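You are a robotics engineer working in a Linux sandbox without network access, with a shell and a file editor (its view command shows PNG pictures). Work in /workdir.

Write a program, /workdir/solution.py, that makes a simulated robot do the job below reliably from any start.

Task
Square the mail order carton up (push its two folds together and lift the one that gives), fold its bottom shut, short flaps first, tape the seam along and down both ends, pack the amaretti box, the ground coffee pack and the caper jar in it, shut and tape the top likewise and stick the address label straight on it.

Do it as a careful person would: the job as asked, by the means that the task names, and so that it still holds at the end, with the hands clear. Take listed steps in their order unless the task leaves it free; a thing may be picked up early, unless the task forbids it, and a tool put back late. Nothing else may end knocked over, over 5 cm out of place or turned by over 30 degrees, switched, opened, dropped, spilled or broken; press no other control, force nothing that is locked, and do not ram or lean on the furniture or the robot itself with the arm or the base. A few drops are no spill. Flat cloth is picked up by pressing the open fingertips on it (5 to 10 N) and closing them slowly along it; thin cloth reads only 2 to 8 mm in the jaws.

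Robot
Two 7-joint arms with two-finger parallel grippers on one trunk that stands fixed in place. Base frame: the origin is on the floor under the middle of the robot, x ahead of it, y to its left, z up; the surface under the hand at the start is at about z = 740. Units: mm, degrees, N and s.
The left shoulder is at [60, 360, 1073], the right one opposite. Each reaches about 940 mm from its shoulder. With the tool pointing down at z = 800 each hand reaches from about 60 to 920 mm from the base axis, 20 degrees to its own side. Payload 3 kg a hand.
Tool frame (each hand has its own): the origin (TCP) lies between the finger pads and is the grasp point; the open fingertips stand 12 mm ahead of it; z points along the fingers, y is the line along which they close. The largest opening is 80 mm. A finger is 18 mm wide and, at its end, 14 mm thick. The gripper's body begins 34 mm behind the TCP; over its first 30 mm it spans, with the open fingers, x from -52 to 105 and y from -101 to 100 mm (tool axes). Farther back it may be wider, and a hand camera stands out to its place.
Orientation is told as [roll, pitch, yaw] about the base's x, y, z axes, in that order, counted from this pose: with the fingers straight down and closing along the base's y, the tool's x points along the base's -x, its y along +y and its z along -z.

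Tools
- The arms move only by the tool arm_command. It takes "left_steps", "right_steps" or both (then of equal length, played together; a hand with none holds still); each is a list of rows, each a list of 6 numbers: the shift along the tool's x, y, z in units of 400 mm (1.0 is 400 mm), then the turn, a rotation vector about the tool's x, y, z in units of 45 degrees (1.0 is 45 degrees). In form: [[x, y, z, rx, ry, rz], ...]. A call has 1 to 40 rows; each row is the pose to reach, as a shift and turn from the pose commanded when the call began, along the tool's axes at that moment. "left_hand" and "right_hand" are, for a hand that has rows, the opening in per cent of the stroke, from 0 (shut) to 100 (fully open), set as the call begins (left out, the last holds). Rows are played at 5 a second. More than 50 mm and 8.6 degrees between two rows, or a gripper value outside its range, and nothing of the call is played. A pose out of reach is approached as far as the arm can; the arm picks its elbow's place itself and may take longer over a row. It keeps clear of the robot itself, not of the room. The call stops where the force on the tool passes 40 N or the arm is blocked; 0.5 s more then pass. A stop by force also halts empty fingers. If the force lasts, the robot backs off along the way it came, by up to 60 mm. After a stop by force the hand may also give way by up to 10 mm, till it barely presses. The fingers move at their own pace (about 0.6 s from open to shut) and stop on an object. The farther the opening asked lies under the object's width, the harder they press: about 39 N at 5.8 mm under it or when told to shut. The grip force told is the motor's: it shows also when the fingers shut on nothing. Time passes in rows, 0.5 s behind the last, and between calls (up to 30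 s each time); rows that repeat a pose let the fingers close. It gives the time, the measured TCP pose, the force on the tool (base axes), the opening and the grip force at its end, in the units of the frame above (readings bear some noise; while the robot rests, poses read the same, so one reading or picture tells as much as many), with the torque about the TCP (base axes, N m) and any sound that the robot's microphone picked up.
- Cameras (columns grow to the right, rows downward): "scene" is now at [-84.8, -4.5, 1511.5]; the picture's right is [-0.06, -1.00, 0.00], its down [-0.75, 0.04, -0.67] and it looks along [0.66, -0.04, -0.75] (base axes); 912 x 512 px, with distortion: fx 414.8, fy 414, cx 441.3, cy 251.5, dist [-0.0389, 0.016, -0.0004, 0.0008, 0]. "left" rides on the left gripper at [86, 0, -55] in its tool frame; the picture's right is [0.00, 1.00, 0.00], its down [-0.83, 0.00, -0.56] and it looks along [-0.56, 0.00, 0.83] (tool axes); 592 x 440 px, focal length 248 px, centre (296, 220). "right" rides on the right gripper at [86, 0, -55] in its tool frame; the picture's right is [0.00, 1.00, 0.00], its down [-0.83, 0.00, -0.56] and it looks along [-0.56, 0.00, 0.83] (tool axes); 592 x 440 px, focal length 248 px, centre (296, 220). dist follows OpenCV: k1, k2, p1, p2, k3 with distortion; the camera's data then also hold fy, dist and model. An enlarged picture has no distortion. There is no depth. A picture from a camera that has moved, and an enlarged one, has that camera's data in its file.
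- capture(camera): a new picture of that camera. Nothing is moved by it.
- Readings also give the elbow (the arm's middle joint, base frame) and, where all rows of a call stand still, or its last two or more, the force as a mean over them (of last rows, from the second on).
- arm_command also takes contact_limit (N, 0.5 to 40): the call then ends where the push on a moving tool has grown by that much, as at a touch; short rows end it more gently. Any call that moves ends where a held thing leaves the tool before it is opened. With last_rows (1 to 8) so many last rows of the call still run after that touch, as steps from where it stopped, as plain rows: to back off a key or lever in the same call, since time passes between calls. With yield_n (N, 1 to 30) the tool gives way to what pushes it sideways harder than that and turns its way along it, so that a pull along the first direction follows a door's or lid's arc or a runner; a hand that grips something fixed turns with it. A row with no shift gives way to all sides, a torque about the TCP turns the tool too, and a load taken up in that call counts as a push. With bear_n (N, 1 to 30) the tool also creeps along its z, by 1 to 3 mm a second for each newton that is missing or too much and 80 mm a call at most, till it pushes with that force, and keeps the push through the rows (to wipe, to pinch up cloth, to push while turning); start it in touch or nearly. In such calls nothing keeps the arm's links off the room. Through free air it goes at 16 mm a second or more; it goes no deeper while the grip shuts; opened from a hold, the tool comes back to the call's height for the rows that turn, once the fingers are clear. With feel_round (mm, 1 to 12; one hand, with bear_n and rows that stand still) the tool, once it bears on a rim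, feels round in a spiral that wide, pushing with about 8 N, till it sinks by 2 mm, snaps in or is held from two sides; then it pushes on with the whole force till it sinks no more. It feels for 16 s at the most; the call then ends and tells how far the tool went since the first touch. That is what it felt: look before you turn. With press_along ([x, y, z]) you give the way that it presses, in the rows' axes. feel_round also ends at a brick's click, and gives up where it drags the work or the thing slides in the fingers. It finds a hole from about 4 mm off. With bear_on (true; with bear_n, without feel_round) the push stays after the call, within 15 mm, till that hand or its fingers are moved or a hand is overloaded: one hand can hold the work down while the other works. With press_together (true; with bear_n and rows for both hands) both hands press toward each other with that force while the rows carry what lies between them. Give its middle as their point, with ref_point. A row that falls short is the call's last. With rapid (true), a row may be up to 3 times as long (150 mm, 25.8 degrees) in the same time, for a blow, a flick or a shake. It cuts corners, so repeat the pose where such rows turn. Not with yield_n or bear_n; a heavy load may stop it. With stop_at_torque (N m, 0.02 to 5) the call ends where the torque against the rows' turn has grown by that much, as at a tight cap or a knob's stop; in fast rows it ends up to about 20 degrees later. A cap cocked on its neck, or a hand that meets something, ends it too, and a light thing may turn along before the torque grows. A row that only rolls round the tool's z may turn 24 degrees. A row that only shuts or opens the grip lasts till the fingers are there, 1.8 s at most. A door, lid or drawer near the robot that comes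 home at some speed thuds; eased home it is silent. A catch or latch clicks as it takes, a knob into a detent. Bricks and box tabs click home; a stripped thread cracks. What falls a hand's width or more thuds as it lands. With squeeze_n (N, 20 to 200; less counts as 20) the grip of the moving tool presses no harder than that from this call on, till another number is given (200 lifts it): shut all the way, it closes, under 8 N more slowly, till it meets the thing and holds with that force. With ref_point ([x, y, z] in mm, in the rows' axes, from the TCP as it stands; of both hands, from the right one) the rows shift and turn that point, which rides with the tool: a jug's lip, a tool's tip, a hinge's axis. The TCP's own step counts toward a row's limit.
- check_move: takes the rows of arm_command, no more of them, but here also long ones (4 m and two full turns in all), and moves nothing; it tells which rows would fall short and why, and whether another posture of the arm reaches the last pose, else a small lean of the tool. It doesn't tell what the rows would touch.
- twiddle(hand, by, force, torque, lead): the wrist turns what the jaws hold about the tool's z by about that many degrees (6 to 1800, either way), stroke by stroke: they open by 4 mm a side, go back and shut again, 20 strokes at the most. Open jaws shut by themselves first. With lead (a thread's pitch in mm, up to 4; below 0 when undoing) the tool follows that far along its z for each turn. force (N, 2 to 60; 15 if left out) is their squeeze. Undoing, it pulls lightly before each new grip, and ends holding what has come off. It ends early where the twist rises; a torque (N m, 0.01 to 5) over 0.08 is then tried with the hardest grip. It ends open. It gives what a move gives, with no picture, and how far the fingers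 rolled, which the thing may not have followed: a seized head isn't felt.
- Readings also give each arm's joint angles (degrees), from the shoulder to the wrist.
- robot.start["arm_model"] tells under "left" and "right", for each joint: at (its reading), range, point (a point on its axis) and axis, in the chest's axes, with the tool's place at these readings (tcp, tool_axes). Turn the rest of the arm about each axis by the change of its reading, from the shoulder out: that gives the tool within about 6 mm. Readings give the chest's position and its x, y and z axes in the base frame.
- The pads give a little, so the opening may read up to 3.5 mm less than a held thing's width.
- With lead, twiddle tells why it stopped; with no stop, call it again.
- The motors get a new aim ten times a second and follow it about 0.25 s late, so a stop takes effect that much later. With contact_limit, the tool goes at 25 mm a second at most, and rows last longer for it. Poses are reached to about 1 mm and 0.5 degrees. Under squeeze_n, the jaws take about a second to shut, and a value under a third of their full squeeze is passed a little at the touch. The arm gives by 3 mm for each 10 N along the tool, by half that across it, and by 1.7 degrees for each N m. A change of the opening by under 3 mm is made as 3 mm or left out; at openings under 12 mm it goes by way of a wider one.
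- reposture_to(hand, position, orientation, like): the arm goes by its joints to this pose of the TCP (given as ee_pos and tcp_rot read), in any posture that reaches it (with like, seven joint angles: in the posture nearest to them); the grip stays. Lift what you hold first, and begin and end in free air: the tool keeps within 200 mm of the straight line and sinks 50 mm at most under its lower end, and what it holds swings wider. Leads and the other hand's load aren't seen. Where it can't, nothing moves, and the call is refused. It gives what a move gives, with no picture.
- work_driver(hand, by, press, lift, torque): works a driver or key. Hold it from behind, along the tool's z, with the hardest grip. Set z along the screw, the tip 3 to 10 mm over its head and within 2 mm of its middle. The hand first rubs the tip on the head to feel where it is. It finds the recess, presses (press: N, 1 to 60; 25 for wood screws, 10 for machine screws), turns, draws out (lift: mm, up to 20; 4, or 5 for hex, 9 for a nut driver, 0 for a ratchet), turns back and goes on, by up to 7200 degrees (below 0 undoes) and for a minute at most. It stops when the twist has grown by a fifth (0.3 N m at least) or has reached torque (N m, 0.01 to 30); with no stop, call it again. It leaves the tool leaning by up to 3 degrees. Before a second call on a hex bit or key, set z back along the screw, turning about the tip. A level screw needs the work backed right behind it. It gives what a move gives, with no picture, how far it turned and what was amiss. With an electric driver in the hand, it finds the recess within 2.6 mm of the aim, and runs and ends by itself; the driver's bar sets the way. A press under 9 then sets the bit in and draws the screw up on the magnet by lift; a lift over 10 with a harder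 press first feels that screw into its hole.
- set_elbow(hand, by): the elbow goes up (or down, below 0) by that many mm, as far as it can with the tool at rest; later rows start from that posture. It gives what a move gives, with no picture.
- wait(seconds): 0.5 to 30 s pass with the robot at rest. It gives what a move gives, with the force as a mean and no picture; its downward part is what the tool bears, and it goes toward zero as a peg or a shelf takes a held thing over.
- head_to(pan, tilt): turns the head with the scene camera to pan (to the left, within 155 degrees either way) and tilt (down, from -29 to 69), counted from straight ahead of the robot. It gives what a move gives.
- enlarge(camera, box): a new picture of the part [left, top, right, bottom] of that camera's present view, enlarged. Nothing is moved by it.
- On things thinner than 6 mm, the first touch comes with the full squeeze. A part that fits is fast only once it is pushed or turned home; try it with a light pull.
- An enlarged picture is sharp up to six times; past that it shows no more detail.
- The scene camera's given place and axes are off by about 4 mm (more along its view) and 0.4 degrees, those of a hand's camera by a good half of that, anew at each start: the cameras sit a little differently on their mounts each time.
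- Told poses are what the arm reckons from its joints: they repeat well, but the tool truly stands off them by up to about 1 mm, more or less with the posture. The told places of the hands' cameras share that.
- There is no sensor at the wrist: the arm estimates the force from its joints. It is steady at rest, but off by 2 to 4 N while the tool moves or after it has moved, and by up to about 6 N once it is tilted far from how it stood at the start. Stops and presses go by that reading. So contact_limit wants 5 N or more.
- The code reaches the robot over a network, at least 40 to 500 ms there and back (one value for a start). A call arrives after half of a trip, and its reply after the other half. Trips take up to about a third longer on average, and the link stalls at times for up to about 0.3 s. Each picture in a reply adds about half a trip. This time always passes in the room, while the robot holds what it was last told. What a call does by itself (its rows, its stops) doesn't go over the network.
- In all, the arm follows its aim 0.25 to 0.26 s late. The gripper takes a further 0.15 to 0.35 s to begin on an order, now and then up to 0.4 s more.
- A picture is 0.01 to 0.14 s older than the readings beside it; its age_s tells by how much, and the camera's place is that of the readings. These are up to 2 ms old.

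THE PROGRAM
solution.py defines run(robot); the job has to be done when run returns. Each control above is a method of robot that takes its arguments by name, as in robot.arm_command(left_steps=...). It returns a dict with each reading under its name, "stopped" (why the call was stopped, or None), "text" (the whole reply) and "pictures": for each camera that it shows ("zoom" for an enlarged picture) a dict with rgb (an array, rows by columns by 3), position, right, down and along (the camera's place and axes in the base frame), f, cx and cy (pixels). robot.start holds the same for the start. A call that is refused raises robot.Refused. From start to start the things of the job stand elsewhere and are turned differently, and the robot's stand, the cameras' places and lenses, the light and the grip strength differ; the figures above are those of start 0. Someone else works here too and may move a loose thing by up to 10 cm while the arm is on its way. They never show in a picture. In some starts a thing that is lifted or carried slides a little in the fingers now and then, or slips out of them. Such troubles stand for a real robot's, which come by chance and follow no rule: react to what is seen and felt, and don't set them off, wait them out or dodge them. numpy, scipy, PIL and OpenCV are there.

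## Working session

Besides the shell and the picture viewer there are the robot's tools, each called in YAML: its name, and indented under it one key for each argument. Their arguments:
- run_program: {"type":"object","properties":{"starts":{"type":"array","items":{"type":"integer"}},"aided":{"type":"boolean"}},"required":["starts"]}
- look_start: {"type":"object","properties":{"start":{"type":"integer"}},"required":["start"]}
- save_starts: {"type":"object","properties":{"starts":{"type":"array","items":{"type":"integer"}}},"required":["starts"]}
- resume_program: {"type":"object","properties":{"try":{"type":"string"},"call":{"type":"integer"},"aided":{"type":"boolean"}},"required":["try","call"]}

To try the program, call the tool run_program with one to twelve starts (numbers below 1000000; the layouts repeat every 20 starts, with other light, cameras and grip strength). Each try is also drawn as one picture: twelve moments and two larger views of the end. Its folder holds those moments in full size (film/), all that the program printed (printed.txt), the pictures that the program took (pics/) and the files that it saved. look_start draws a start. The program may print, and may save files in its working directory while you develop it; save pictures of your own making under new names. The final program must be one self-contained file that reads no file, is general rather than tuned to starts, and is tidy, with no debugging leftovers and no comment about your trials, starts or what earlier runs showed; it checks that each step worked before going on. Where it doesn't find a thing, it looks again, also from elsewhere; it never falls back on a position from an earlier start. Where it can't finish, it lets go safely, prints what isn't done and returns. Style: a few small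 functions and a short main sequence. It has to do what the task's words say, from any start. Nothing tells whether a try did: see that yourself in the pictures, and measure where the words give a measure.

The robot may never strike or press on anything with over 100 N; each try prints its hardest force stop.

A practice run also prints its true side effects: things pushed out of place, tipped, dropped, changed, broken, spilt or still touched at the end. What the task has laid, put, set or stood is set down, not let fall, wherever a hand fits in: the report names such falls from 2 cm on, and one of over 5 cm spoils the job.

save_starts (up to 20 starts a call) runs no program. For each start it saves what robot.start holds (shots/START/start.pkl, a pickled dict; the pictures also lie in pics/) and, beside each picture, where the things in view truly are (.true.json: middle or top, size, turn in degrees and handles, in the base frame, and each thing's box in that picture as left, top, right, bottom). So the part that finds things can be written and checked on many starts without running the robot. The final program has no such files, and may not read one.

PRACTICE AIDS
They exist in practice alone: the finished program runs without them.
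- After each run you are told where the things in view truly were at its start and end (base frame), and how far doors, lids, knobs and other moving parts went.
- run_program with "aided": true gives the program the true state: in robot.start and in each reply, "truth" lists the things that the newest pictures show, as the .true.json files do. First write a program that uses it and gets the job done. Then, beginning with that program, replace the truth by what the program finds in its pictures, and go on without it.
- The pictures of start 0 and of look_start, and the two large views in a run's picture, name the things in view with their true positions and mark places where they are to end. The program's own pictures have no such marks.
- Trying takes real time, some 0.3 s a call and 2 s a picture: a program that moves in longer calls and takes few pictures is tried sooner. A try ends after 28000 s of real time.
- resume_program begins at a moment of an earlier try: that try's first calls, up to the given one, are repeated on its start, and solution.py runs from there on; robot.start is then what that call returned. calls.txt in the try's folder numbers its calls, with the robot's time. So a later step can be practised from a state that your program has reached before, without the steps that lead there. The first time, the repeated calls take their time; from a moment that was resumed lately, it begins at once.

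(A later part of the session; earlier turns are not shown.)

```bash
cd /workdir && ls && wc -l src/*.py && cat src/a_geometry.py src/b_vision.py
```

```text
__pycache__
chk.py
chk2.py
cls.py
cstat.py
dev.py
geo.py
kin.py
last.sh
lay.py
lays.py
lg.sh
lib0.py
main.py
mk.sh
mont.py
pic.py
pics
pv.py
runs
shots
solution.py
src
src_054
src_055
start0
t1.py
t2.py
t3.py
tab.py
tplan.py
tv1.py
tv2.py
v
  159 src/a_geometry.py
  182 src/b_vision.py
  118 src/c_motion.py
  205 src/d_plan.py
  538 src/e_steps.py
   28 src/f_main.py
 1230 total
"""Sets up a mail order carton, packs it, tapes it and labels it. Lengths are in mm, angles in degrees."""
from contextlib import suppress
from dataclasses import dataclass

import cv2
import numpy as np
from scipy.spatial.transform import Rotation

X, Y, Z = np.eye(3)
LEFT, RIGHT = "left", "right"
SIDE = {LEFT: 1, RIGHT: -1}
DOWN = np.diag([-1.0, 1.0, -1.0])  # tool axes with the fingers down, closing along y
TABLE = 740
TIP = 12  # from the TCP to the fingertips

# The carton: half its length and width between the creases, its walls' and flaps' height.
LENGTH, WIDTH, WALL, FLAP = 112, 76.5, 112, 75
GOODS = {  # colour, size
    "amaretti box": ("red", (100, 52, 50)),
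    "ground coffee pack": ("green", (90, 48, 45)),
    "caper jar": ("gold", (52, 52, 60)),
}


class Trouble(Exception):
    """A step did not go as it should."""


class OutOfReach(Trouble):
    """An arm fell short of its aim."""


def require(condition, complaint):
    if not condition:
        raise Trouble(complaint)


# ---------------------------------------------------------------- geometry

def sin(angle):
    return np.sin(np.radians(angle))


def cos(angle):
    return np.cos(np.radians(angle))


def wrap(angle, period=360, around=0):
    return (angle - around + period / 2) % period - period / 2 + around


def turn(axis, angle):
    return Rotation.from_rotvec(np.multiply(axis, angle), degrees=True).as_matrix()


def rotvec(matrix):
    return Rotation.from_matrix(matrix).as_rotvec(degrees=True)


def distance(a, b):
    return np.linalg.norm(np.subtract(a, b), axis=-1)


@dataclass(frozen=True)
class Place:
    """A point of the table and a heading; its own coordinates are along, across (to the left) and up."""
    x: float
    y: float
    yaw: float = 0.0

    @property
    def xy(self):
        return np.array([self.x, self.y])

    @property
    def axes(self):
        c, s = cos(self.yaw), sin(self.yaw)
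        return np.array([[c, -s, 0], [s, c, 0], [0, 0, 1]])

    def world(self, points):
        return np.asarray(points) @ self.axes.T + (self.x, self.y, TABLE)

    def local(self, points):
        return (np.asarray(points) - (self.x, self.y, TABLE)) @ self.axes

    def moved(self, along=0, across=0, yaw=0):
        return Place(*self.world((along, across, 0))[:2], self.yaw + yaw)

    def pose(self, along, across, up, yaw=0, roll=0, pitch=0):
        """The tool pose here: fingers down, turned by yaw, then leaned about this place's own axes."""
        return self.world((along, across, up)), self.axes @ turn(Y, pitch) @ turn(X, roll) @ turn(Z, yaw) @ DOWN


def between(a, b, count):
    return [Place(*values) for values in np.linspace((a.x, a.y, a.yaw), (b.x, b.y, b.yaw), count)]


def offset(pose, shift=(0, 0, 0), tool=(0, 0, 0)):
    """The pose shifted along the base's axes and along its own."""
    return pose[0] + shift + pose[1] @ tool, pose[1]


def block(along, across, up):
    """The points of a lattice; with two values each, the corners of a block."""
    return np.array([(a, b, c) for a in along for b in across for c in up], float)


def disc(radius, up, along=0, across=0):
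    return np.array([(along + radius * cos(a), across + radius * sin(a), z) for a in range(0, 360, 15) for z in up])


def patch(along, across):
    """Points spread over a rectangle."""
    return block(*(np.linspace(a, b, int((b - a) / 12) + 2) for a, b in (along, across)), [0])


def gap(points, place, along, across):
    """How far the nearest of the points lies outside a rectangle of that place (below 0: inside)."""
    low, high = np.transpose([along, across])
    out = np.abs(place.local(points)[:, :2] - (low + high) / 2) - (high - low) / 2
    return (np.linalg.norm(np.maximum(out, 0), axis=1) + np.minimum(out.max(axis=1), 0)).min()


# ---------------------------------------------------------------- shapes, each a list of convex parts

def carton_shape(shear, short=0, long=0, upright=False):
    """The standing carton, its upper flaps folded in by these angles; upright: on its shut bottom."""
    base, lower = (2, 90) if upright else (FLAP, 0)
    slant = np.array([cos(shear), sin(shear), 0])
    parts = []
    for side in (1, -1):
        end = side * LENGTH * X, (WIDTH - 1) * slant, side * np.cross(slant, Z), short, 4
        flank = side * WIDTH * slant, (LENGTH - 1) * X, side * Y, long, 0
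        for middle, half, out, upper, sunk in (end, flank):
            corners = middle + block((-1, 1), (-1.7, 1.7), [0]) @ (half, out, Z)
            sheets = [(base, WALL * Z)] + [(level, FLAP * (way * cos(fold) * Z - sin(fold) * out))
                                           for level, way, fold in ((base + sunk, -1, lower), (base + WALL - sunk, 1, upper))]
            parts += [np.r_[corners, corners + extent] + level * Z for level, extent in sheets]
    return parts


def lying_shape(shear):
    """The carton on its front wall; the bottom flaps point across, the left fold lies ahead."""
    rest = np.array([0, -FLAP - WALL / 2, WIDTH * sin(shear) + 3.5])
    return [part @ turn(X, 90) + rest for part in carton_shape(shear)]


def good_shape(name):
    length, width, height = GOODS[name][1]
    if name == "caper jar":
        return [disc(19.5, (height - 9, height))]  # its lid
    return [block((-length / 2, length / 2), (-width / 2, width / 2), (0, height))]


def label_shape(up):
    return [block((-57, 57), (-38, 38), [up])]


GUN_SHAPE = [disc(35, [56], 36.5, 10), block((-153, -22), (-27.5, -7.5), (9, 37))]  # its red hub and handle


# ---------------------------------------------------------------- vision

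ANY = (-9, 9)
CARD, TAPE = ((0.08, 0.29), (-0.52, -0.15), ANY), ((0.27, 0.7), (-9, -0.52), ANY)
COLOURS = {  # ranges of log(red/green), log(blue/green) and log(brightness), each against the table's grey
    "card": [CARD],
    "tape": [TAPE],
    "carton": [CARD, TAPE],
    "red": [((0.55, 9), (-0.45, 9), ANY), ((0.2, 9), (-0.07, 9), (0, 9))],  # plain, and under glare
    "green": [((-9, -0.13), (-0.6, 0.1), ANY)],
    "gold": [((0.08, 0.36), (-9, -0.52), ANY)],
    "white": [((-0.12, 0.12), (-0.2, 0.15), (0.72, 9))],
    "table": [((-0.08, 0.08), (-0.1, 0.1), (-0.7, 0.6))],
}
FINGER_ROW = 280  # in a hand's picture, the fingers show below this row


class Picture:
    """A camera's picture with its colour cast taken out."""

    def __init__(self, data, on_hand):
        self.origin = np.array(data["position"], float)
        self.axes = np.array([data["right"], data["down"], data["along"]], float)
        self.lens = np.array([[data["f"], 0, data["cx"]], [0, data.get("fy") or data["f"], data["cy"]], [0, 0, 1]])
        rgb = np.ascontiguousarray(data["rgb"][:, :, :3])
        if data.get("dist") is not None:
            rgb = cv2.undistort(rgb, self.lens, np.array(data["dist"], float))
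        red, green, blue = np.moveaxis(np.log(cv2.GaussianBlur(rgb.astype(np.float32), (0, 0), 0.8) + 4), 2, 0)
        tones = np.dstack([red - green, blue - green, green])
        samples = tones[::4, ::4].reshape(-1, 3)
        samples = samples[(samples[:, 2] > 3.3) & (samples[:, 2] < 4.8)]
        grey = np.array([0.05, -0.05, 4.2])
        for radius in (0.2, 0.12, 0.08, 0.05):
            near = samples[distance(samples[:, :2], grey[:2]) < radius]
            grey = np.median(near, axis=0) if len(near) else grey
        self.tones = tones - grey
        self.open = np.ones(green.shape, bool)
        self.open[FINGER_ROW:] = not on_hand
        self.print_size = 7 if on_hand else 3

    def mask(self, colour):
        return np.any([cv2.inRange(self.tones, *np.transpose(ranges).astype(float)) for ranges in COLOURS[colour]], axis=0)

    def carton_mask(self, filled):
        """Card and tape; filled: with the goods or the label that they enclose."""
        mask = self.mask("carton").astype(np.uint8)
        outlines = cv2.findContours(cv2.medianBlur(mask, 3), cv2.RETR_EXTERNAL, cv2.CHAIN_APPROX_SIMPLE)[0]
        return (cv2.drawContours(mask, outlines, -1, 1, cv2.FILLED) if filled else mask) > 0

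    def pixels(self, points):
        seen = (points - self.origin) @ self.axes.T @ self.lens.T
        return seen[:, :2] / np.maximum(seen[:, 2:], 20)

    def share(self, colour, points):
        """The share of these points at which the picture shows the colour."""
        pixels = self.pixels(points).astype(np.float32)[None]
        return cv2.remap(self.mask(colour).astype(np.uint8), pixels, None, cv2.INTER_NEAREST).mean()

    def points(self, pixels, up):
        """Where these pixels lie, if that is so high over the table."""
        rays = np.c_[pixels, np.ones(len(pixels))] @ np.linalg.inv(self.lens).T @ self.axes
        return self.origin + rays * ((TABLE + up - self.origin[2]) / np.minimum(rays[:, 2:], -0.05))

    def draw(self, parts, place):
        canvas = np.zeros(self.open.shape, np.uint8)
        for part in parts:
            corners = np.round(self.pixels(place.world(part)) * 16).astype(np.int32)
            cv2.fillConvexPoly(canvas, cv2.convexHull(corners), 1, shift=4)
        return canvas

    def blobs(self, colour):
        """The convex outlines of the patches of a colour, largest first. Pale print counts with a patch."""
        mask = self.mask(colour).astype(np.uint8)
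        if colour in ("red", "green"):
            reach = np.ones((self.print_size,) * 2)
            mask |= cv2.dilate(cv2.medianBlur(mask, 3), reach) & (self.tones[:, :, 2] > 0.6) & ~self.mask("card")
            mask = cv2.morphologyEx(mask, cv2.MORPH_CLOSE, reach)
        mask = cv2.medianBlur(mask, 3)
        outlines = cv2.findContours(mask, cv2.RETR_EXTERNAL, cv2.CHAIN_APPROX_NONE)[0]
        return sorted((cv2.convexHull(o)[:, 0] for o in outlines if len(o) > 12), key=cv2.contourArea, reverse=True)

    def footprint(self, outline, up):
        """The place, length and width of the least rectangle round an outline at that height."""
        (x, y), (length, width), yaw = cv2.minAreaRect(self.points(outline, up)[:, :2].astype(np.float32))
        if width > length:
            length, width, yaw = width, length, yaw + 90
        return Place(x, y, wrap(yaw, 180)), length, width

    def filled(self, outlines):
        canvas = np.zeros(self.open.shape, np.uint8)
        for outline in outlines:
            cv2.fillConvexPoly(canvas, outline, 1)
        return canvas > 0

    def fit(self, mask, shape, place, angles=(), step=8.0):
        """Shifts, turns and folds shape(*angles) till it covers the mask best. Gives place, angles and the match."""
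        gain = cv2.GaussianBlur(np.where(mask, 1, -1).astype(np.float32), (0, 0), 1.5) * self.open

        def drawn(values):
            return self.draw(shape(*values[3:]), Place(*values[:3]))

        def score(values):
            return gain[drawn(values) > 0].sum()

        values = np.array([place.x, place.y, place.yaw, *angles], float)
        best = score(values)
        moves = np.diag([1, 1] + [0.6] * (len(values) - 2))
        while step > 0.2:
            before = best
            for move in (*moves, *-moves):
                while (trial := score(values + step * move)) > best:
                    values, best = values + step * move, trial
            step = step if best > before else step / 2
        inside = drawn(values)
        near = (cv2.dilate(inside, np.ones((15, 15))) > 0) & self.open
        match = (mask & (inside > 0))[near].sum() / max((mask | (inside > 0))[near].sum(), 1)
        return Place(*values[:3]), values[3:], match


def find_block(picture, colour, parts, wanted):
    """The place of a one-coloured convex thing, among the patches that wanted(place) accepts; or None."""
    found = []
    low, high = parts[0].min(axis=0), parts[0].max(axis=0)
    for outline in picture.blobs(colour):
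        place, length, width = picture.footprint(outline, (low[2] + high[2]) / 2)
        if wanted(place) and 0.7 < length / (high - low)[0] < 1.9 and 0.7 < width / (high - low)[1] < 2.6:
            mask = picture.filled([outline])
            found += [picture.fit(mask, lambda: parts, place.moved(yaw=yaw)) for yaw in (0, 60, -60)]
    place, _, match = max(found, key=lambda fit: fit[2], default=(None, None, 0))
    return Place(place.x, place.y, wrap(place.yaw, 180)) if match > 0.72 else None


def find_good(picture, name, wanted):
    return find_block(picture, GOODS[name][0], good_shape(name), wanted)


def find_label(picture, wanted, up=75):
    return find_block(picture, "white", label_shape(up), wanted)


def find_gun(picture, wanted):
    found = []
    outlines = [o for o in picture.blobs("red") if wanted(picture.footprint(o, 30)[0])]
    for outline in outlines:
        hub, length, width = picture.footprint(outline, 56)
        if 42 < width and length < 95:
            for yaw in range(-60, 61, 30):
                guess = Place(hub.x, hub.y, yaw).moved(-37, -10)
                found.append(picture.fit(picture.filled(outlines), lambda: GUN_SHAPE, guess))
    place, _, match = max(found, key=lambda fit: fit[2], default=(None, None, 0))
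    return place if match > 0.72 else None


def find_flat_carton(picture, wanted):
    for outline in picture.blobs("card"):
        place, length, width = picture.footprint(outline, 8)
        if wanted(place) and abs(length - 375) < 50 and abs(width - 262) < 50:
            place = Place(place.x, place.y, wrap(place.yaw, 180, 80))
            place, _, match = picture.fit(picture.mask("card"), lambda: lying_shape(2), place)
            if match > 0.8:
                return place
    return None


def find_table(picture):
    """The x of the table's front edge, the y of its left one, and points along the foot of the leaflet behind."""
    xs, ys = np.arange(200, 1200, 4), np.arange(-700, 700, 4)
    pixels = picture.pixels(block(xs, ys, [TABLE])).astype(np.float32).reshape(len(xs), len(ys), 2)

    def plan(colour):
        mask = cv2.remap(picture.mask(colour).astype(np.uint8), pixels, None, cv2.INTER_NEAREST)
        return cv2.morphologyEx(mask, cv2.MORPH_OPEN, np.ones((5, 5)))

    _, patches, sizes, _ = cv2.connectedComponentsWithStats(plan("table"))
    top = patches == 1 + sizes[1:, cv2.CC_STAT_AREA].argmax()
    front = np.median(xs[top[:, abs(ys) < 300].argmax(axis=0)]) + 10
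    left = np.median(ys[::-1][top[abs(xs - front - 200) < 150, ::-1].argmax(axis=1)]) - 10
    paper = plan("white") * (xs > front + 340)[:, None]
    paper[-1] = 1
    return front, left, np.c_[xs[paper.argmax(axis=0)], ys, np.full(len(ys), TABLE)][(ys < 0)][::4]
```

```bash
cd /workdir && cat src/c_motion.py src/d_plan.py
```

```text
# ---------------------------------------------------------------- motion

HOME = {LEFT: (np.array([450, 420, 1100]), DOWN), RIGHT: (np.array([450, -560, 1100]), DOWN)}
MID_YAW = {LEFT: -65, RIGHT: 55}  # the middle of each wrist's range


def coordinates(hand, pose):
    """A pose as position, lean and yaw; going straight between these keeps the wrist in its range."""
    position, axes = pose
    hinge = np.cross(-Z, axes[:, 2])
    lean = hinge / max(np.linalg.norm(hinge), 1e-9) * np.degrees(np.arccos(np.clip(-axes[2, 2], -1, 1)))
    return np.r_[position, lean, wrap(rotvec(turn(lean, -1) @ axes @ DOWN)[2], 360, MID_YAW[hand])]


class Robot:
    """The robot's controls, in terms of tool poses (position, axes) in the base frame."""

    def __init__(self, controls):
        self.controls, self.state = controls, controls.start
        self.aim = {hand: self.pose(hand) for hand in SIDE}
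        self.camera_error = {hand: np.zeros(3) for hand in SIDE}  # in tool axes

    def read(self, hand, reading):
        return np.array(self.state[f"{hand}_{reading}"], float)

    def pose(self, hand):
        turned = Rotation.from_euler("xyz", self.read(hand, "tcp_rot"), degrees=True).as_matrix()
        return self.read(hand, "ee_pos"), turned @ DOWN

    def force(self, hand):
        self.state = self.controls.wait(seconds=0.5)
        return self.read(hand, "ft_force")

    def picture(self, camera):
        picture = Picture(self.controls.capture(camera=camera)["pictures"][camera], camera in SIDE)
        if camera in SIDE:
            picture.origin -= self.aim[camera][1] @ self.camera_error[camera]
        return picture

    def play(self, paths, step=45, grip=None, **options):
        """Takes the hands through their poses together, in rows of that step. Tells if a touch ended it."""
        legs = np.array([[coordinates(hand, pose) for pose in (self.aim[hand], *path)] for hand, path in paths.items()])
        rows = []
        for start, end in zip(legs.swapaxes(0, 1), legs.swapaxes(0, 1)[1:]):
            swing = distance(start[:, 3:6], end[:, 3:6]) + abs(start[:, 6] - end[:, 6])
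            count = max(distance(start[:, :3], end[:, :3]).max() / step, swing.max() / np.clip(step / 2, 3, 8), 0.5)
            rows += list(np.linspace(start, end, int(np.ceil(count)) + 1)[1:])
        if grip is not None:
            options.update({hand + "_hand": min(grip / 0.8, 100) for hand in paths})
        for first in range(0, len(rows), 40):
            for index, hand in enumerate(paths):
                position, axes = self.aim[hand]
                poses = [(row[index, :3], turn(row[index, 3:6], 1) @ turn(Z, row[index, 6]) @ DOWN)
                         for row in rows[first:first + 40]]
                options[hand + "_steps"] = [np.r_[(p - position) @ axes / 400, rotvec(axes.T @ a) / 45].tolist()
                                            for p, a in poses]
                self.aim[hand] = poses[-1]
            self.state = self.controls.arm_command(**options)
            short = max(self.settle(hand) for hand in paths)
            if self.state["stopped"]:
                require("contact_limit" in options, f"the arm was stopped: {self.state['stopped']}")
                return True
            if short > 15 and "bear_n" not in options:
                raise OutOfReach("a pose is out of reach")
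        return False

    def settle(self, hand):
        """Takes the reached pose for the aim where the arm fell short of it, and tells by how much."""
        position, axes = self.pose(hand)
        shift, swing = distance(position, self.aim[hand][0]), np.linalg.norm(rotvec(axes.T @ self.aim[hand][1]))
        force, torque = (np.linalg.norm(self.read(hand, "ft_" + load)) for load in ("force", "torque"))
        if self.state["stopped"] or shift > 2.5 + 0.35 * force or swing > 2 + 2 * torque:
            self.aim[hand] = position, axes
            return shift + swing
        return 0

    def move(self, hand, *poses, **options):
        return self.play({hand: poses}, **options)

    def shift(self, hand, by, **options):
        return self.move(hand, offset(self.aim[hand], by), **options)

    def both(self, pose_of, *waypoints, **options):
        return self.play({hand: [pose_of(hand, *point) for point in waypoints] for hand in SIDE}, **options)

    def grip(self, opening, *hands, **options):
        """Sets the opening and tells the narrowest one reached."""
        self.play({hand: [self.aim[hand]] * 8 for hand in hands}, grip=opening, **options)
        return min(self.read(hand, "opening") for hand in hands)

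    def rest(self, *hands):
        """Lifts the hands and takes them aside; an arm that can't go straight there goes by its joints."""
        lifted = {hand: offset(self.aim[hand], max(0, 1060 - self.aim[hand][0][2]) * Z) for hand in hands}
        try:
            self.play({hand: [lifted[hand], HOME[hand]] for hand in hands})
        except OutOfReach:
            for hand in hands:
                self.state = self.controls.reposture_to(hand=hand, position=HOME[hand][0].tolist(), orientation=[0, 0, 0],
                                                        like=self.controls.start[f"{hand}_joint angles"])
                self.aim[hand] = self.pose(hand)

    def let_go(self):
        """Opens both hands a little, draws them back along their fingers and takes them aside."""
        for hand in SIDE:
            with suppress(Trouble):
                self.grip(self.read(hand, "opening") + 12, hand)
                self.move(hand, offset(self.aim[hand], 15 * Z, -45 * Z), step=10)
        for hand in SIDE:
            with suppress(Trouble):
                self.rest(hand)


def from_side(place, hand, along, out, up, lean):
    """The pose with the fingertips that far out on the hand's own side, spread lengthwise, leaning in from there."""
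    side = SIDE[hand]
    return offset(place.pose(along, side * out, up, yaw=-90 * side, roll=-lean * side), tool=-TIP * Z)


# ---------------------------------------------------------------- where things are, and where to work

SHOULDER = {LEFT: (60, 360), RIGHT: (60, -360)}
LEFT_REACH = 775
CARRY = 230  # the TCP's height over the table with goods in the hand


@dataclass
class Bench:
    """What is known of the table and the things on it."""
    front: float
    left: float
    leaflet: np.ndarray
    carton: Place
    gun: Place
    label: Place
    goods: dict
    spot: Place = None  # where the carton is closed
    upright: bool = False  # it stands on its taped bottom

    @property
    def rim(self):
        """The height of the upper flaps' creases."""
        return WALL if self.upright else FLAP + WALL

    def feeder_points(self):
        return self.label.world(np.r_[patch((-42, 85), (-60, 60)), patch((-57, -42), (-38, 38))])

    def gun_points(self):
        parts = disc(54, [0], 36, 10), patch((-153, -22), (-28, -6)), patch((90, 153), (-62, -15))
        return self.gun.world(np.concatenate(parts))

    def low_points(self, without):
        """The feeder and the other goods."""
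        others = [good_points(name, place) for name, place in self.goods.items() if name != without]
        return np.concatenate([self.feeder_points(), *others])


def good_points(name, place):
    length, width, _ = GOODS[name][1]
    if name == "caper jar":
        return place.world(disc(width / 2, [0]))
    return place.world(patch((-length / 2, length / 2), (-width / 2, width / 2)))


def reach(hand, place, along, across):
    return distance(place.world((along, across, 0))[:2], SHOULDER[hand])


def spare_reach(place, along, across):
    return LEFT_REACH - reach(LEFT, place, along, across)


def search(finder, what, robot, hand, near, up):
    """Finds a thing with a hand's camera: from over where it should be, then from round about."""
    for along, across in ((0, 0), (-90, 0), (0, 110), (0, -110), (60, 0)):
        view = near.moved(along, across)
        if hand == RIGHT or spare_reach(view, 0, 0) > -10:
            robot.move(hand, view.pose(0, 0, up))
            if (found := finder(robot.picture(hand))) is not None:
                return found
    raise Trouble(f"the {what} is not to be seen")


def within(place, radius):
    return lambda other: distance(other.xy, place.xy) < radius


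def sight_flat_carton(robot, near, yaw=0):
    def finder(picture):
        return find_flat_carton(picture, within(near, 200))
    return search(finder, "flat carton", robot, RIGHT, Place(near.x, near.y, yaw).moved(-10), 370)


def calibrate(robot, near):
    """Sights the flat carton from opposite sides: half the difference is the error of the right hand's camera."""
    first = sight_flat_carton(robot, near)
    second = sight_flat_carton(robot, first, yaw=180)
    error = np.r_[first.xy - second.xy, 0] / 2
    require(np.linalg.norm(error) < 10, "the flat carton has been moved")
    robot.camera_error[RIGHT] += error @ DOWN
    return Place(*(first.xy - error[:2]), first.yaw)


def sight_shape(robot, bench, shape, angles, up):
    """Fits shape(*angles) to the carton from that high over it. Keeps its place and gives the angles."""
    def finder(picture):
        place, fitted, match = picture.fit(picture.carton_mask(bench.upright), shape, bench.carton, angles, step=16)
        return (place, fitted) if match > 0.76 else None
    bench.carton, fitted = search(finder, "carton", robot, RIGHT, Place(bench.carton.x - 20, bench.carton.y), up)
    return fitted


def sight_carton(robot, bench, shear=90, short=0, long=0):
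    """Measures the standing carton, starting from these angles of its walls and upper flaps."""
    def shape(*angles):
        return carton_shape(*angles, bench.upright)
    return sight_shape(robot, bench, shape, (shear, short, long), bench.rim + 285)


def survey(robot):
    """Looks the table over with the head's camera, whose aim is checked by a hand's."""
    for pan, tilt in ((-10, 48), (-20, 42), (5, 42)):
        robot.rest(LEFT, RIGHT)
        robot.controls.head_to(pan=pan, tilt=tilt)
        picture = robot.picture("scene")
        front, left, _ = find_table(picture)

        def on_table(place):
            return front < place.x < front + 620 and -1000 < place.y < left

        rough = find_flat_carton(picture, on_table)
        if rough is None:
            continue
        carton = calibrate(robot, rough)
        rays = [place.world(8 * Z) - picture.origin for place in (rough, carton)]
        error = np.cross(*rays) / np.prod(np.linalg.norm(rays, axis=1))
        picture.axes = picture.axes @ Rotation.from_rotvec(error).as_matrix().T
        goods = {name: find_good(picture, name, lambda place: on_table(place) and place.y > carton.y) for name in GOODS}
        gun = find_gun(picture, lambda place: on_table(place) and place.y < carton.y)
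        label = find_label(picture, on_table)
        if None not in (gun, label, *goods.values()):
            return Bench(*find_table(picture), carton, gun, label, goods)
    raise Trouble("not all the things of the job are to be seen")


def choose_spot(bench):
    """A place for the carton with room round it, that both arms and the tape gun can work."""
    feeder, gun = bench.feeder_points(), bench.gun_points()

    def merit(spot):
        room = min(spare_reach(spot, 53, 15), spare_reach(spot, 0, -43),
                   reach(RIGHT, spot, -270, -205) - 225, 800 - reach(RIGHT, spot, 189, 0),  # to work both ends
                   spot.x - bench.front - 90,
                   gap(bench.leaflet, spot, (-165, 165), (-120, 120)),
                   gap(feeder, spot, (-115, 115), (-215, 215)), gap(feeder, spot, (0, 190), (-40, 40)),
                   gap(gun, spot, (-100, 100), (-190, 190)))
        return min(room, 12) - 0.04 * distance(spot.xy, (545, -190))

    return max((Place(x, y, np.clip((630 - x) / 9, 0, 10)) for x in range(480, 660, 5) for y in range(-260, -40, 5)), key=merit)


def opening_zones(start, flat):
    """The rectangles that the flat carton slides through, and that the hands need at its folds."""
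    slide = [(place, (-188, 188), (-134, 134)) for place in between(start, flat, 5)[1:]]
    hands = [(flat, sorted((side * 185, side * out)), (-half, half))
             for side in (1, -1) for out, half in ((245, 103), (322, 15))]
    return slide + hands


def choose_flat_place(bench):
    """Where the flat carton has room to be opened and stood up."""
    start = bench.carton
    fixed = np.concatenate([bench.feeder_points(), bench.gun_points(), bench.leaflet])

    def merit(flat):
        room = min(spare_reach(flat, 205, 0), spare_reach(flat, 0, 0) + 60, spare_reach(flat, 0, 111),
                   flat.x - bench.front - 85, flat.x - 520)
        if room > -30:
            room = min(room, *(gap(fixed, *zone) for zone in opening_zones(start, flat)))
        return min(room, 15) - 0.01 * distance(flat.xy, (570, -215)) - 0.1 * abs(flat.yaw - 90)

    places = (Place(x, y, yaw) for x in range(500, 680, 15) for y in range(-330, -60, 15) for yaw in range(60, 111, 10))
    best = max(places, key=merit)
    return start if merit(start) > merit(best) - 3 else best


def grasp_room(bench, name, grasp, boxed):
    """The room for the left hand at this grasp; boxed: with the open carton at its spot."""
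    half = GOODS[name][1][1] / 2 + 33
    room = gap(bench.low_points(name), grasp, (-9, 9), (-half, half))
    if boxed:
        carton = bench.spot.world(patch((-118, 118), (-143, 143)))
        room = min(room, gap(carton, grasp, (-20, 20), (-101, 101)), gap(carton, grasp, (-110, 54), (-16, 16)))
    return room


def choose_grasp(bench, name, boxed):
    """The best place for the left hand over one of the goods, and the room it has."""
    place = bench.goods[name]
    if name == "caper jar":
        grasps = [Place(place.x, place.y, yaw) for yaw in range(-180, 31, 15)]
    else:
        shifts = [0] if boxed else range(-36, 37, 6)
        yaws = [yaw for yaw in place.yaw + np.array([-360, -180, 0]) if -200 < yaw < 45]
        grasps = [Place(*place.moved(shift).xy, yaw) for shift in shifts for yaw in yaws]
    best = max(grasps, key=lambda grasp: min(grasp_room(bench, name, grasp, boxed), 15)
               - 0.15 * distance(grasp.xy, place.xy) - 0.01 * abs(grasp.yaw + 45))
    return best, grasp_room(bench, name, best, boxed)


def choose_parking(bench, name, zones):
    """A free place for one of the goods, out of these zones."""
    others = bench.low_points(name)

    def merit(place):
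        own = good_points(name, place)
        room = min(spare_reach(place, 0, 0) - 40, place.x - bench.front - 75, bench.left - place.y - 75,
                   grasp_room(bench, name, place, True), gap(others, place, (-70, 70), (-70, 70)),
                   gap(bench.leaflet, place, (-130, 130), (-130, 130)), *(gap(own, *zone) for zone in zones))
        return min(room, 25) - 0.02 * distance(place.xy, bench.goods[name].xy)

    return max((Place(x, y, yaw) for x in range(400, 800, 30) for y in range(40, 420, 30) for yaw in (0, -90)), key=merit)
```

```bash
cd /workdir && sed -n 1,290p src/e_steps.py
```

```text
# ---------------------------------------------------------------- the goods

def sight_good(robot, bench, name):
    def finder(picture):
        return find_good(picture, name, within(bench.goods[name], 260))
    bench.goods[name] = search(finder, name, robot, LEFT, Place(*bench.goods[name].xy, -20), CARRY + 20)


def pick_good(robot, bench, name, boxed):
    """Takes one of the goods by its top with the left hand. Gives the grasp and the TCP's height in it."""
    _, width, height = GOODS[name][1]
    up = height + TIP - (12 if name == "caper jar" else 8)
    sight_good(robot, bench, name)
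    grasp, _ = choose_grasp(bench, name, boxed)
    robot.move(LEFT, grasp.pose(0, 0, CARRY), grasp.pose(0, 0, up + 75), grip=width + 16)
    seen = find_good(robot.picture(LEFT), name, within(bench.goods[name], 20))
    require(seen is not None, f"the {name} has been moved")
    bench.goods[name] = seen
    grasp, _ = choose_grasp(bench, name, boxed)
    robot.move(LEFT, grasp.pose(0, 0, up + 42))
    require(not robot.move(LEFT, grasp.pose(0, 0, up), step=5, contact_limit=10), f"something is in the way of the {name}")
    require(abs(robot.grip(0, LEFT, squeeze_n=20) - width) < 18, f"the fingers missed the {name}")
    robot.move(LEFT, grasp.pose(0, 0, up + 30), step=10)
    return grasp, up


def let_go_of_good(robot):
    robot.grip(robot.read(LEFT, "opening") + 9, LEFT)
    robot.shift(LEFT, 60 * Z, step=12)


def park_good(robot, bench, name, zones):
    grasp, up = pick_good(robot, bench, name, boxed=False)
    place = choose_parking(bench, name, zones)
    there = place.moved(-grasp.local(bench.goods[name].world(0 * Z))[0])
    robot.move(LEFT, grasp.pose(0, 0, up + 90), there.pose(0, 0, up + 90), there.pose(0, 0, up + 15), step=30)
    robot.move(LEFT, there.pose(0, 0, up), step=4, contact_limit=8)
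    bench.goods[name] = Place(place.x, place.y, wrap(place.yaw, 180))
    let_go_of_good(robot)
    robot.rest(LEFT)


def make_room(robot, bench):
    """Puts aside those goods that the carton would meet, and slides the flat carton to where it can be opened."""
    def in_the_way(name):
        points = good_points(name, bench.goods[name])
        return min(gap(points, *zone) for zone in zones) < 6 or choose_grasp(bench, name, True)[1] < 6

    bench.spot = choose_spot(bench)
    unmoved = list(GOODS)
    for _ in range(8):
        bench.carton = sight_flat_carton(robot, bench.carton)
        flat = choose_flat_place(bench)
        zones = opening_zones(bench.carton, flat) + [(bench.carton, (-188, 188), (-134, 134))]
        zones += [(place, (-190, 190), (-125, 125)) for place in between(flat, Place(*bench.spot.xy, 90), 4)]
        if waiting := list(filter(in_the_way, unmoved)):
            name = max(waiting, key=lambda name: choose_grasp(bench, name, False)[1])
            robot.rest(RIGHT)
            park_good(robot, bench, name, zones)
            unmoved.remove(name)
        elif distance(bench.carton.xy, flat.xy) > 10 or abs(bench.carton.yaw - flat.yaw) > 5:
            slide_flat_carton(robot, bench.carton, flat)
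            bench.carton = flat
        else:
            return
    raise Trouble("the flat carton won't slide")


# ---------------------------------------------------------------- setting the carton up

def slide_flat_carton(robot, start, end):
    """Presses on the carton and moves it in small loops, in which it follows the fingers' turn."""
    robot.move(RIGHT, start.pose(-20, 0, 150), start.pose(-20, 0, 40), grip=78)
    robot.move(RIGHT, start.pose(-20, 0, 10), step=3, contact_limit=6)
    up = robot.aim[RIGHT][0][2] - TABLE
    loops = [place.pose(-20 + 8 * sin(45 * k), 8 - 8 * cos(45 * k), up) for k, place in enumerate(between(start, end, 33))]
    robot.move(RIGHT, *loops[:1] * 5, *loops, step=20, bear_n=10)
    robot.shift(RIGHT, 80 * Z, step=20)


def open_carton(robot, bench):
    """Pushes the two folds together and lifts the right one, till the creases keep the carton ajar."""
    catch = 6.3  # the height at which the right fingertips' edge gets between the two layers

    def at_fold(hand, out, angle, up=0):
        if hand == LEFT:
            lean = np.interp(angle, (35, 50), (10, 24))
            return from_side(frame, hand, 0, out, 0.7 + 9 * sin(lean) + up, lean)
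        return from_side(frame, hand, 0, out - 152 * (cos(2) - cos(angle)), catch + 152 * (sin(angle) - sin(2)) + up, 10)

    for _ in range(6):
        bench.carton = sight_flat_carton(robot, bench.carton)
        frame = bench.carton.moved(yaw=-90)
        robot.both(at_fold, (204, 2, 300), (204, 2, 75), grip=60)
        robot.both(at_fold, (204, 2, 18), step=12)
        robot.both(at_fold, (204, 2), (190, 2), (190, 9), (184, 9), step=2.5)
        robot.both(at_fold, (184, 12), (186, 16), (190, 25), (192, 35), step=6)
        push = (robot.force(LEFT) - robot.read(RIGHT, "ft_force")) @ frame.axes[:, 1] / 2
        if 3 < push < 17:
            break
        robot.both(at_fold, (190, 20), (190, 4), (204, 4), step=6)
        robot.both(at_fold, (215, 4, 300))
        robot.rest(LEFT)
        catch += 0.9 if push > 9 else -0.9
    else:
        raise Trouble("the carton's fold does not give")
    robot.both(at_fold, *[(192, angle) for angle in range(38, 83, 4)], step=11)
    robot.shift(RIGHT, frame.axes @ (0, -12, 12), step=4)
    robot.shift(RIGHT, frame.axes @ (0, -80, 30), step=8)
    robot.shift(LEFT, frame.axes @ (0, 20, 100), step=20)
    robot.rest(LEFT)
    bench.carton = bench.carton.moved(11)
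    shear, = sight_shape(robot, bench, lying_shape, [30], 360)
    require(shear > 18, "the carton fell flat again")


def stand_carton_up(robot, bench):
    """Lifts the carton by its upper bottom flap and stands it at the spot, bottom up."""
    shear, = sight_shape(robot, bench, lying_shape, [30], 360)
    lying, standing = bench.carton, Place(*bench.spot.xy, 90)
    up = 2 * WIDTH * sin(shear) + 6
    robot.rest(RIGHT)

    def pinch(place, across, up, lean):
        return place.pose(-5, across, up, yaw=180, roll=-lean)

    robot.move(LEFT, pinch(lying, 140, 260, 25), pinch(lying, 171, up + 54, 55), grip=48)
    robot.move(LEFT, pinch(lying, 159, up + 9, 55), pinch(lying, 117, up, 55), step=12)
    require(robot.grip(0, LEFT, squeeze_n=200) > 1, "the fingers missed the flap")
    back = -WIDTH * sin(shear)
    over = max(between(lying, standing, 5), key=lambda place: min(spare_reach(place, 0, 0), 0))
    robot.move(LEFT, pinch(lying, 111, up + 74, 45), pinch(over, 0, 268, 0), pinch(standing, back, 268, 0), step=12)
    robot.move(LEFT, pinch(standing, back, 249, 0), step=4)
    robot.grip(30, LEFT)
    robot.shift(LEFT, 60 * Z, step=15)
    robot.rest(LEFT)
    bench.carton = standing
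    sight_carton(robot, bench, 28)


def square_carton(robot, bench):
    """Shears the carton past square by its short flaps and back, so that it stays square."""
    start, _, _ = sight_carton(robot, bench, 28)
    first = bench.carton
    inset = 15 * cos(start)  # towards the blunt corners, where a finger has room

    def pinch(hand, shear, up, aside=0):
        place = Place(first.x, first.y, first.yaw - (shear - start) / 7)
        flap = place.moved(SIDE[hand] * (LENGTH - 1), 0, shear + 180)
        return flap.pose(SIDE[hand] * inset, SIDE[hand] * aside, up)

    robot.both(pinch, (start, 320, 3), grip=24)
    robot.both(pinch, (start, 285, 3), step=20)
    require(not robot.both(pinch, (start, 243, 3), step=5, contact_limit=8), "a finger met the edge of a flap")
    robot.both(pinch, (start, 243), grip=0)
    require(robot.grip(0, LEFT, RIGHT, squeeze_n=200) > 1, "the fingers missed a short flap")
    robot.both(pinch, *[(shear, 255) for shear in (*np.linspace(start, 140, 20), *np.linspace(135, 90, 9))], step=10)
    robot.both(pinch, (90, 245), step=4)
    robot.grip(30, LEFT, RIGHT)
    robot.both(pinch, (90, 320), step=20)
    robot.rest(LEFT)
    bench.carton = first.moved(yaw=(start - 90) / 7)
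    require(sight_carton(robot, bench)[0] > 76, "the carton did not stay square")


def turn_carton_to_spot(robot, bench):
    """Takes the carton by its near long flap and sets it on the spot, its seam pointing at the robot."""
    shear, _, _ = sight_carton(robot, bench)
    robot.rest(RIGHT)
    there = bench.spot.moved(WIDTH * (cos(80) - cos(shear)), 0, 4)  # lifted, it springs back a little, and folding the short flaps turns it

    def pinch(place, up):
        return place.pose(WIDTH * cos(shear), WIDTH * sin(shear), up, yaw=180)

    robot.move(LEFT, pinch(bench.carton, 320), grip=30)
    robot.move(LEFT, pinch(bench.carton, 245), step=10)
    require(robot.grip(0, LEFT) > 1, "the fingers missed the long flap")
    robot.move(LEFT, pinch(bench.carton, 263), pinch(there, 263), step=8)
    robot.move(LEFT, pinch(there, 247), step=4)
    robot.grip(30, LEFT)
    robot.shift(LEFT, 60 * Z, step=15)
    robot.rest(LEFT)
    bench.carton = bench.spot
    sight_carton(robot, bench, 80)
    require(distance(bench.carton.xy, bench.spot.xy) < 15 and abs(bench.carton.yaw - there.yaw) < 6, "the carton is off its spot")


# ---------------------------------------------------------------- flaps

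def stroke_short_flaps(robot, box, rim, deep):
    """Each hand's inner finger strokes one short flap in; deep: far enough for it to stay below level."""
    def stroke(hand, end, up, out=3):
        return from_side(box, hand, -SIDE[hand] * (end + 54), out, rim - 4 + up, 18)

    robot.both(stroke, (135, 130, 120), (135, 110), grip=80)
    robot.both(stroke, (130, 42), step=20)
    inside = [(68, -3), (72, -28), (80, -37), (92, -37)] if deep else [(64, -12)]
    robot.both(stroke, (90, 46), (70, 31), (62, 10), *inside, step=6)
    robot.both(stroke, *[(70, -33), (66, -18)] * deep, (64, 30), step=8)
    robot.both(stroke, (90, 110), (90, 130, 150), step=25)


def on_long_flap(box, hand, rim, fold):
    """The pose that holds that side's long flap folded in so far, pushing from outside."""
    radius, clear = np.clip(56 - fold / 4, 45, 56), 2 + 9 * abs(cos(40 + fold))
    out, up = WIDTH - radius * sin(fold) + clear * cos(fold), radius * cos(fold) + clear * sin(fold)
    return from_side(box, hand, 0, out, rim + up, 40)


def release_long_flaps(robot, bench):
    box, rim = bench.carton, bench.rim
    robot.both(lambda hand, fold: on_long_flap(box, hand, rim, fold), *[(fold,) for fold in range(80, 19, -10)], step=12)
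    robot.both(lambda hand: from_side(box, hand, 0, 130, rim + 120, 40), (), step=20)
    robot.rest(LEFT)
    require(sight_carton(robot, bench, short=90, long=40)[2] > 25, "the long flaps sprang back")


def fold_short_bottom_flaps(robot, bench):
    sight_carton(robot, bench, 80)
    stroke_short_flaps(robot, bench.carton, bench.rim, deep=True)
    robot.rest(LEFT)
    shear, short, _ = sight_carton(robot, bench, short=95)
    require(short > 75 and abs(shear - 90) < 7, "the short flaps did not stay down")


def fold_long_bottom_flaps(robot, bench):
    sight_carton(robot, bench, short=95)
    box, rim = bench.carton, bench.rim
    robot.both(lambda hand: from_side(box, hand, 0, 140, rim + 130, 40), (), grip=80)
    robot.both(lambda hand: from_side(box, hand, 0, 100, rim + 58, 40), (), step=25)
    robot.both(lambda hand, fold: on_long_flap(box, hand, rim, fold), *[(fold,) for fold in range(0, 93, 4)], step=6)
    release_long_flaps(robot, bench)


def splay_top(robot, bench):
    """Creases the long top flaps outward, so that a hand can reach into the carton."""
    sight_carton(robot, bench)
    box = bench.carton

    def inside(hand, out, up):
        return from_side(box, hand, 0, out, WALL + up, 25)

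    def arc(angle):
        clear = 2 + 9 * abs(cos(angle - 25))
        return WIDTH + 58 * sin(angle) - clear * cos(angle), 58 * cos(angle) + clear * sin(angle)

    robot.both(inside, (170, 150), grip=40)
    robot.both(inside, (130, 130), (52, 100), step=25)
    robot.both(inside, (52, 58), *map(arc, range(0, 106, 5)), step=7)
    robot.both(inside, *map(arc, range(100, 39, -10)), (120, 130), step=15)
    robot.rest(LEFT)
    require(sight_carton(robot, bench, long=-52)[2] < -35, "the long flaps sprang back")


def fold_top(robot, bench):
    """The left hand's body keeps the short flaps down till the first long flap covers them."""
    sight_carton(robot, bench, long=-52)
    box = bench.carton
    stroke_short_flaps(robot, box, WALL, deep=False)

    def push(hand, *folds):
        robot.move(hand, *[on_long_flap(box, hand, WALL, fold) for fold in folds], step=6)

    def get_under(hand):
        robot.move(hand, from_side(box, hand, 0, 190, 220, 40), from_side(box, hand, 0, 175, 130, 40), step=20, grip=80)

    robot.move(LEFT, box.pose(0, 35, 220, yaw=-90), grip=0)
    robot.move(LEFT, box.pose(0, 35, 130, yaw=-90), step=15)
    robot.move(LEFT, box.pose(0, 35, 74, yaw=-90), step=4)
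    get_under(RIGHT)
    push(RIGHT, *range(-70, 41, 5))
    robot.move(LEFT, box.pose(0, 45, 100, yaw=-90), box.pose(0, 55, 220, yaw=-90), step=10)
    push(RIGHT, *range(45, 96, 5))
    get_under(LEFT)
    push(LEFT, *range(-70, 96, 5))
    release_long_flaps(robot, bench)


# ---------------------------------------------------------------- tape

GUN_GRIP = (-40, -16, 29)  # where the handle is held, in the lying gun's coordinates
ROLLER = np.array([181, 34, 0])  # from the roller's axis to there: along the handle, and towards the roll


def propped(pose):
    """The pose pitched so that the handle's end lies against the hand, and the gun can't swing in the fingers."""
    return pose[0], pose[1] @ turn(Y, -18)
```

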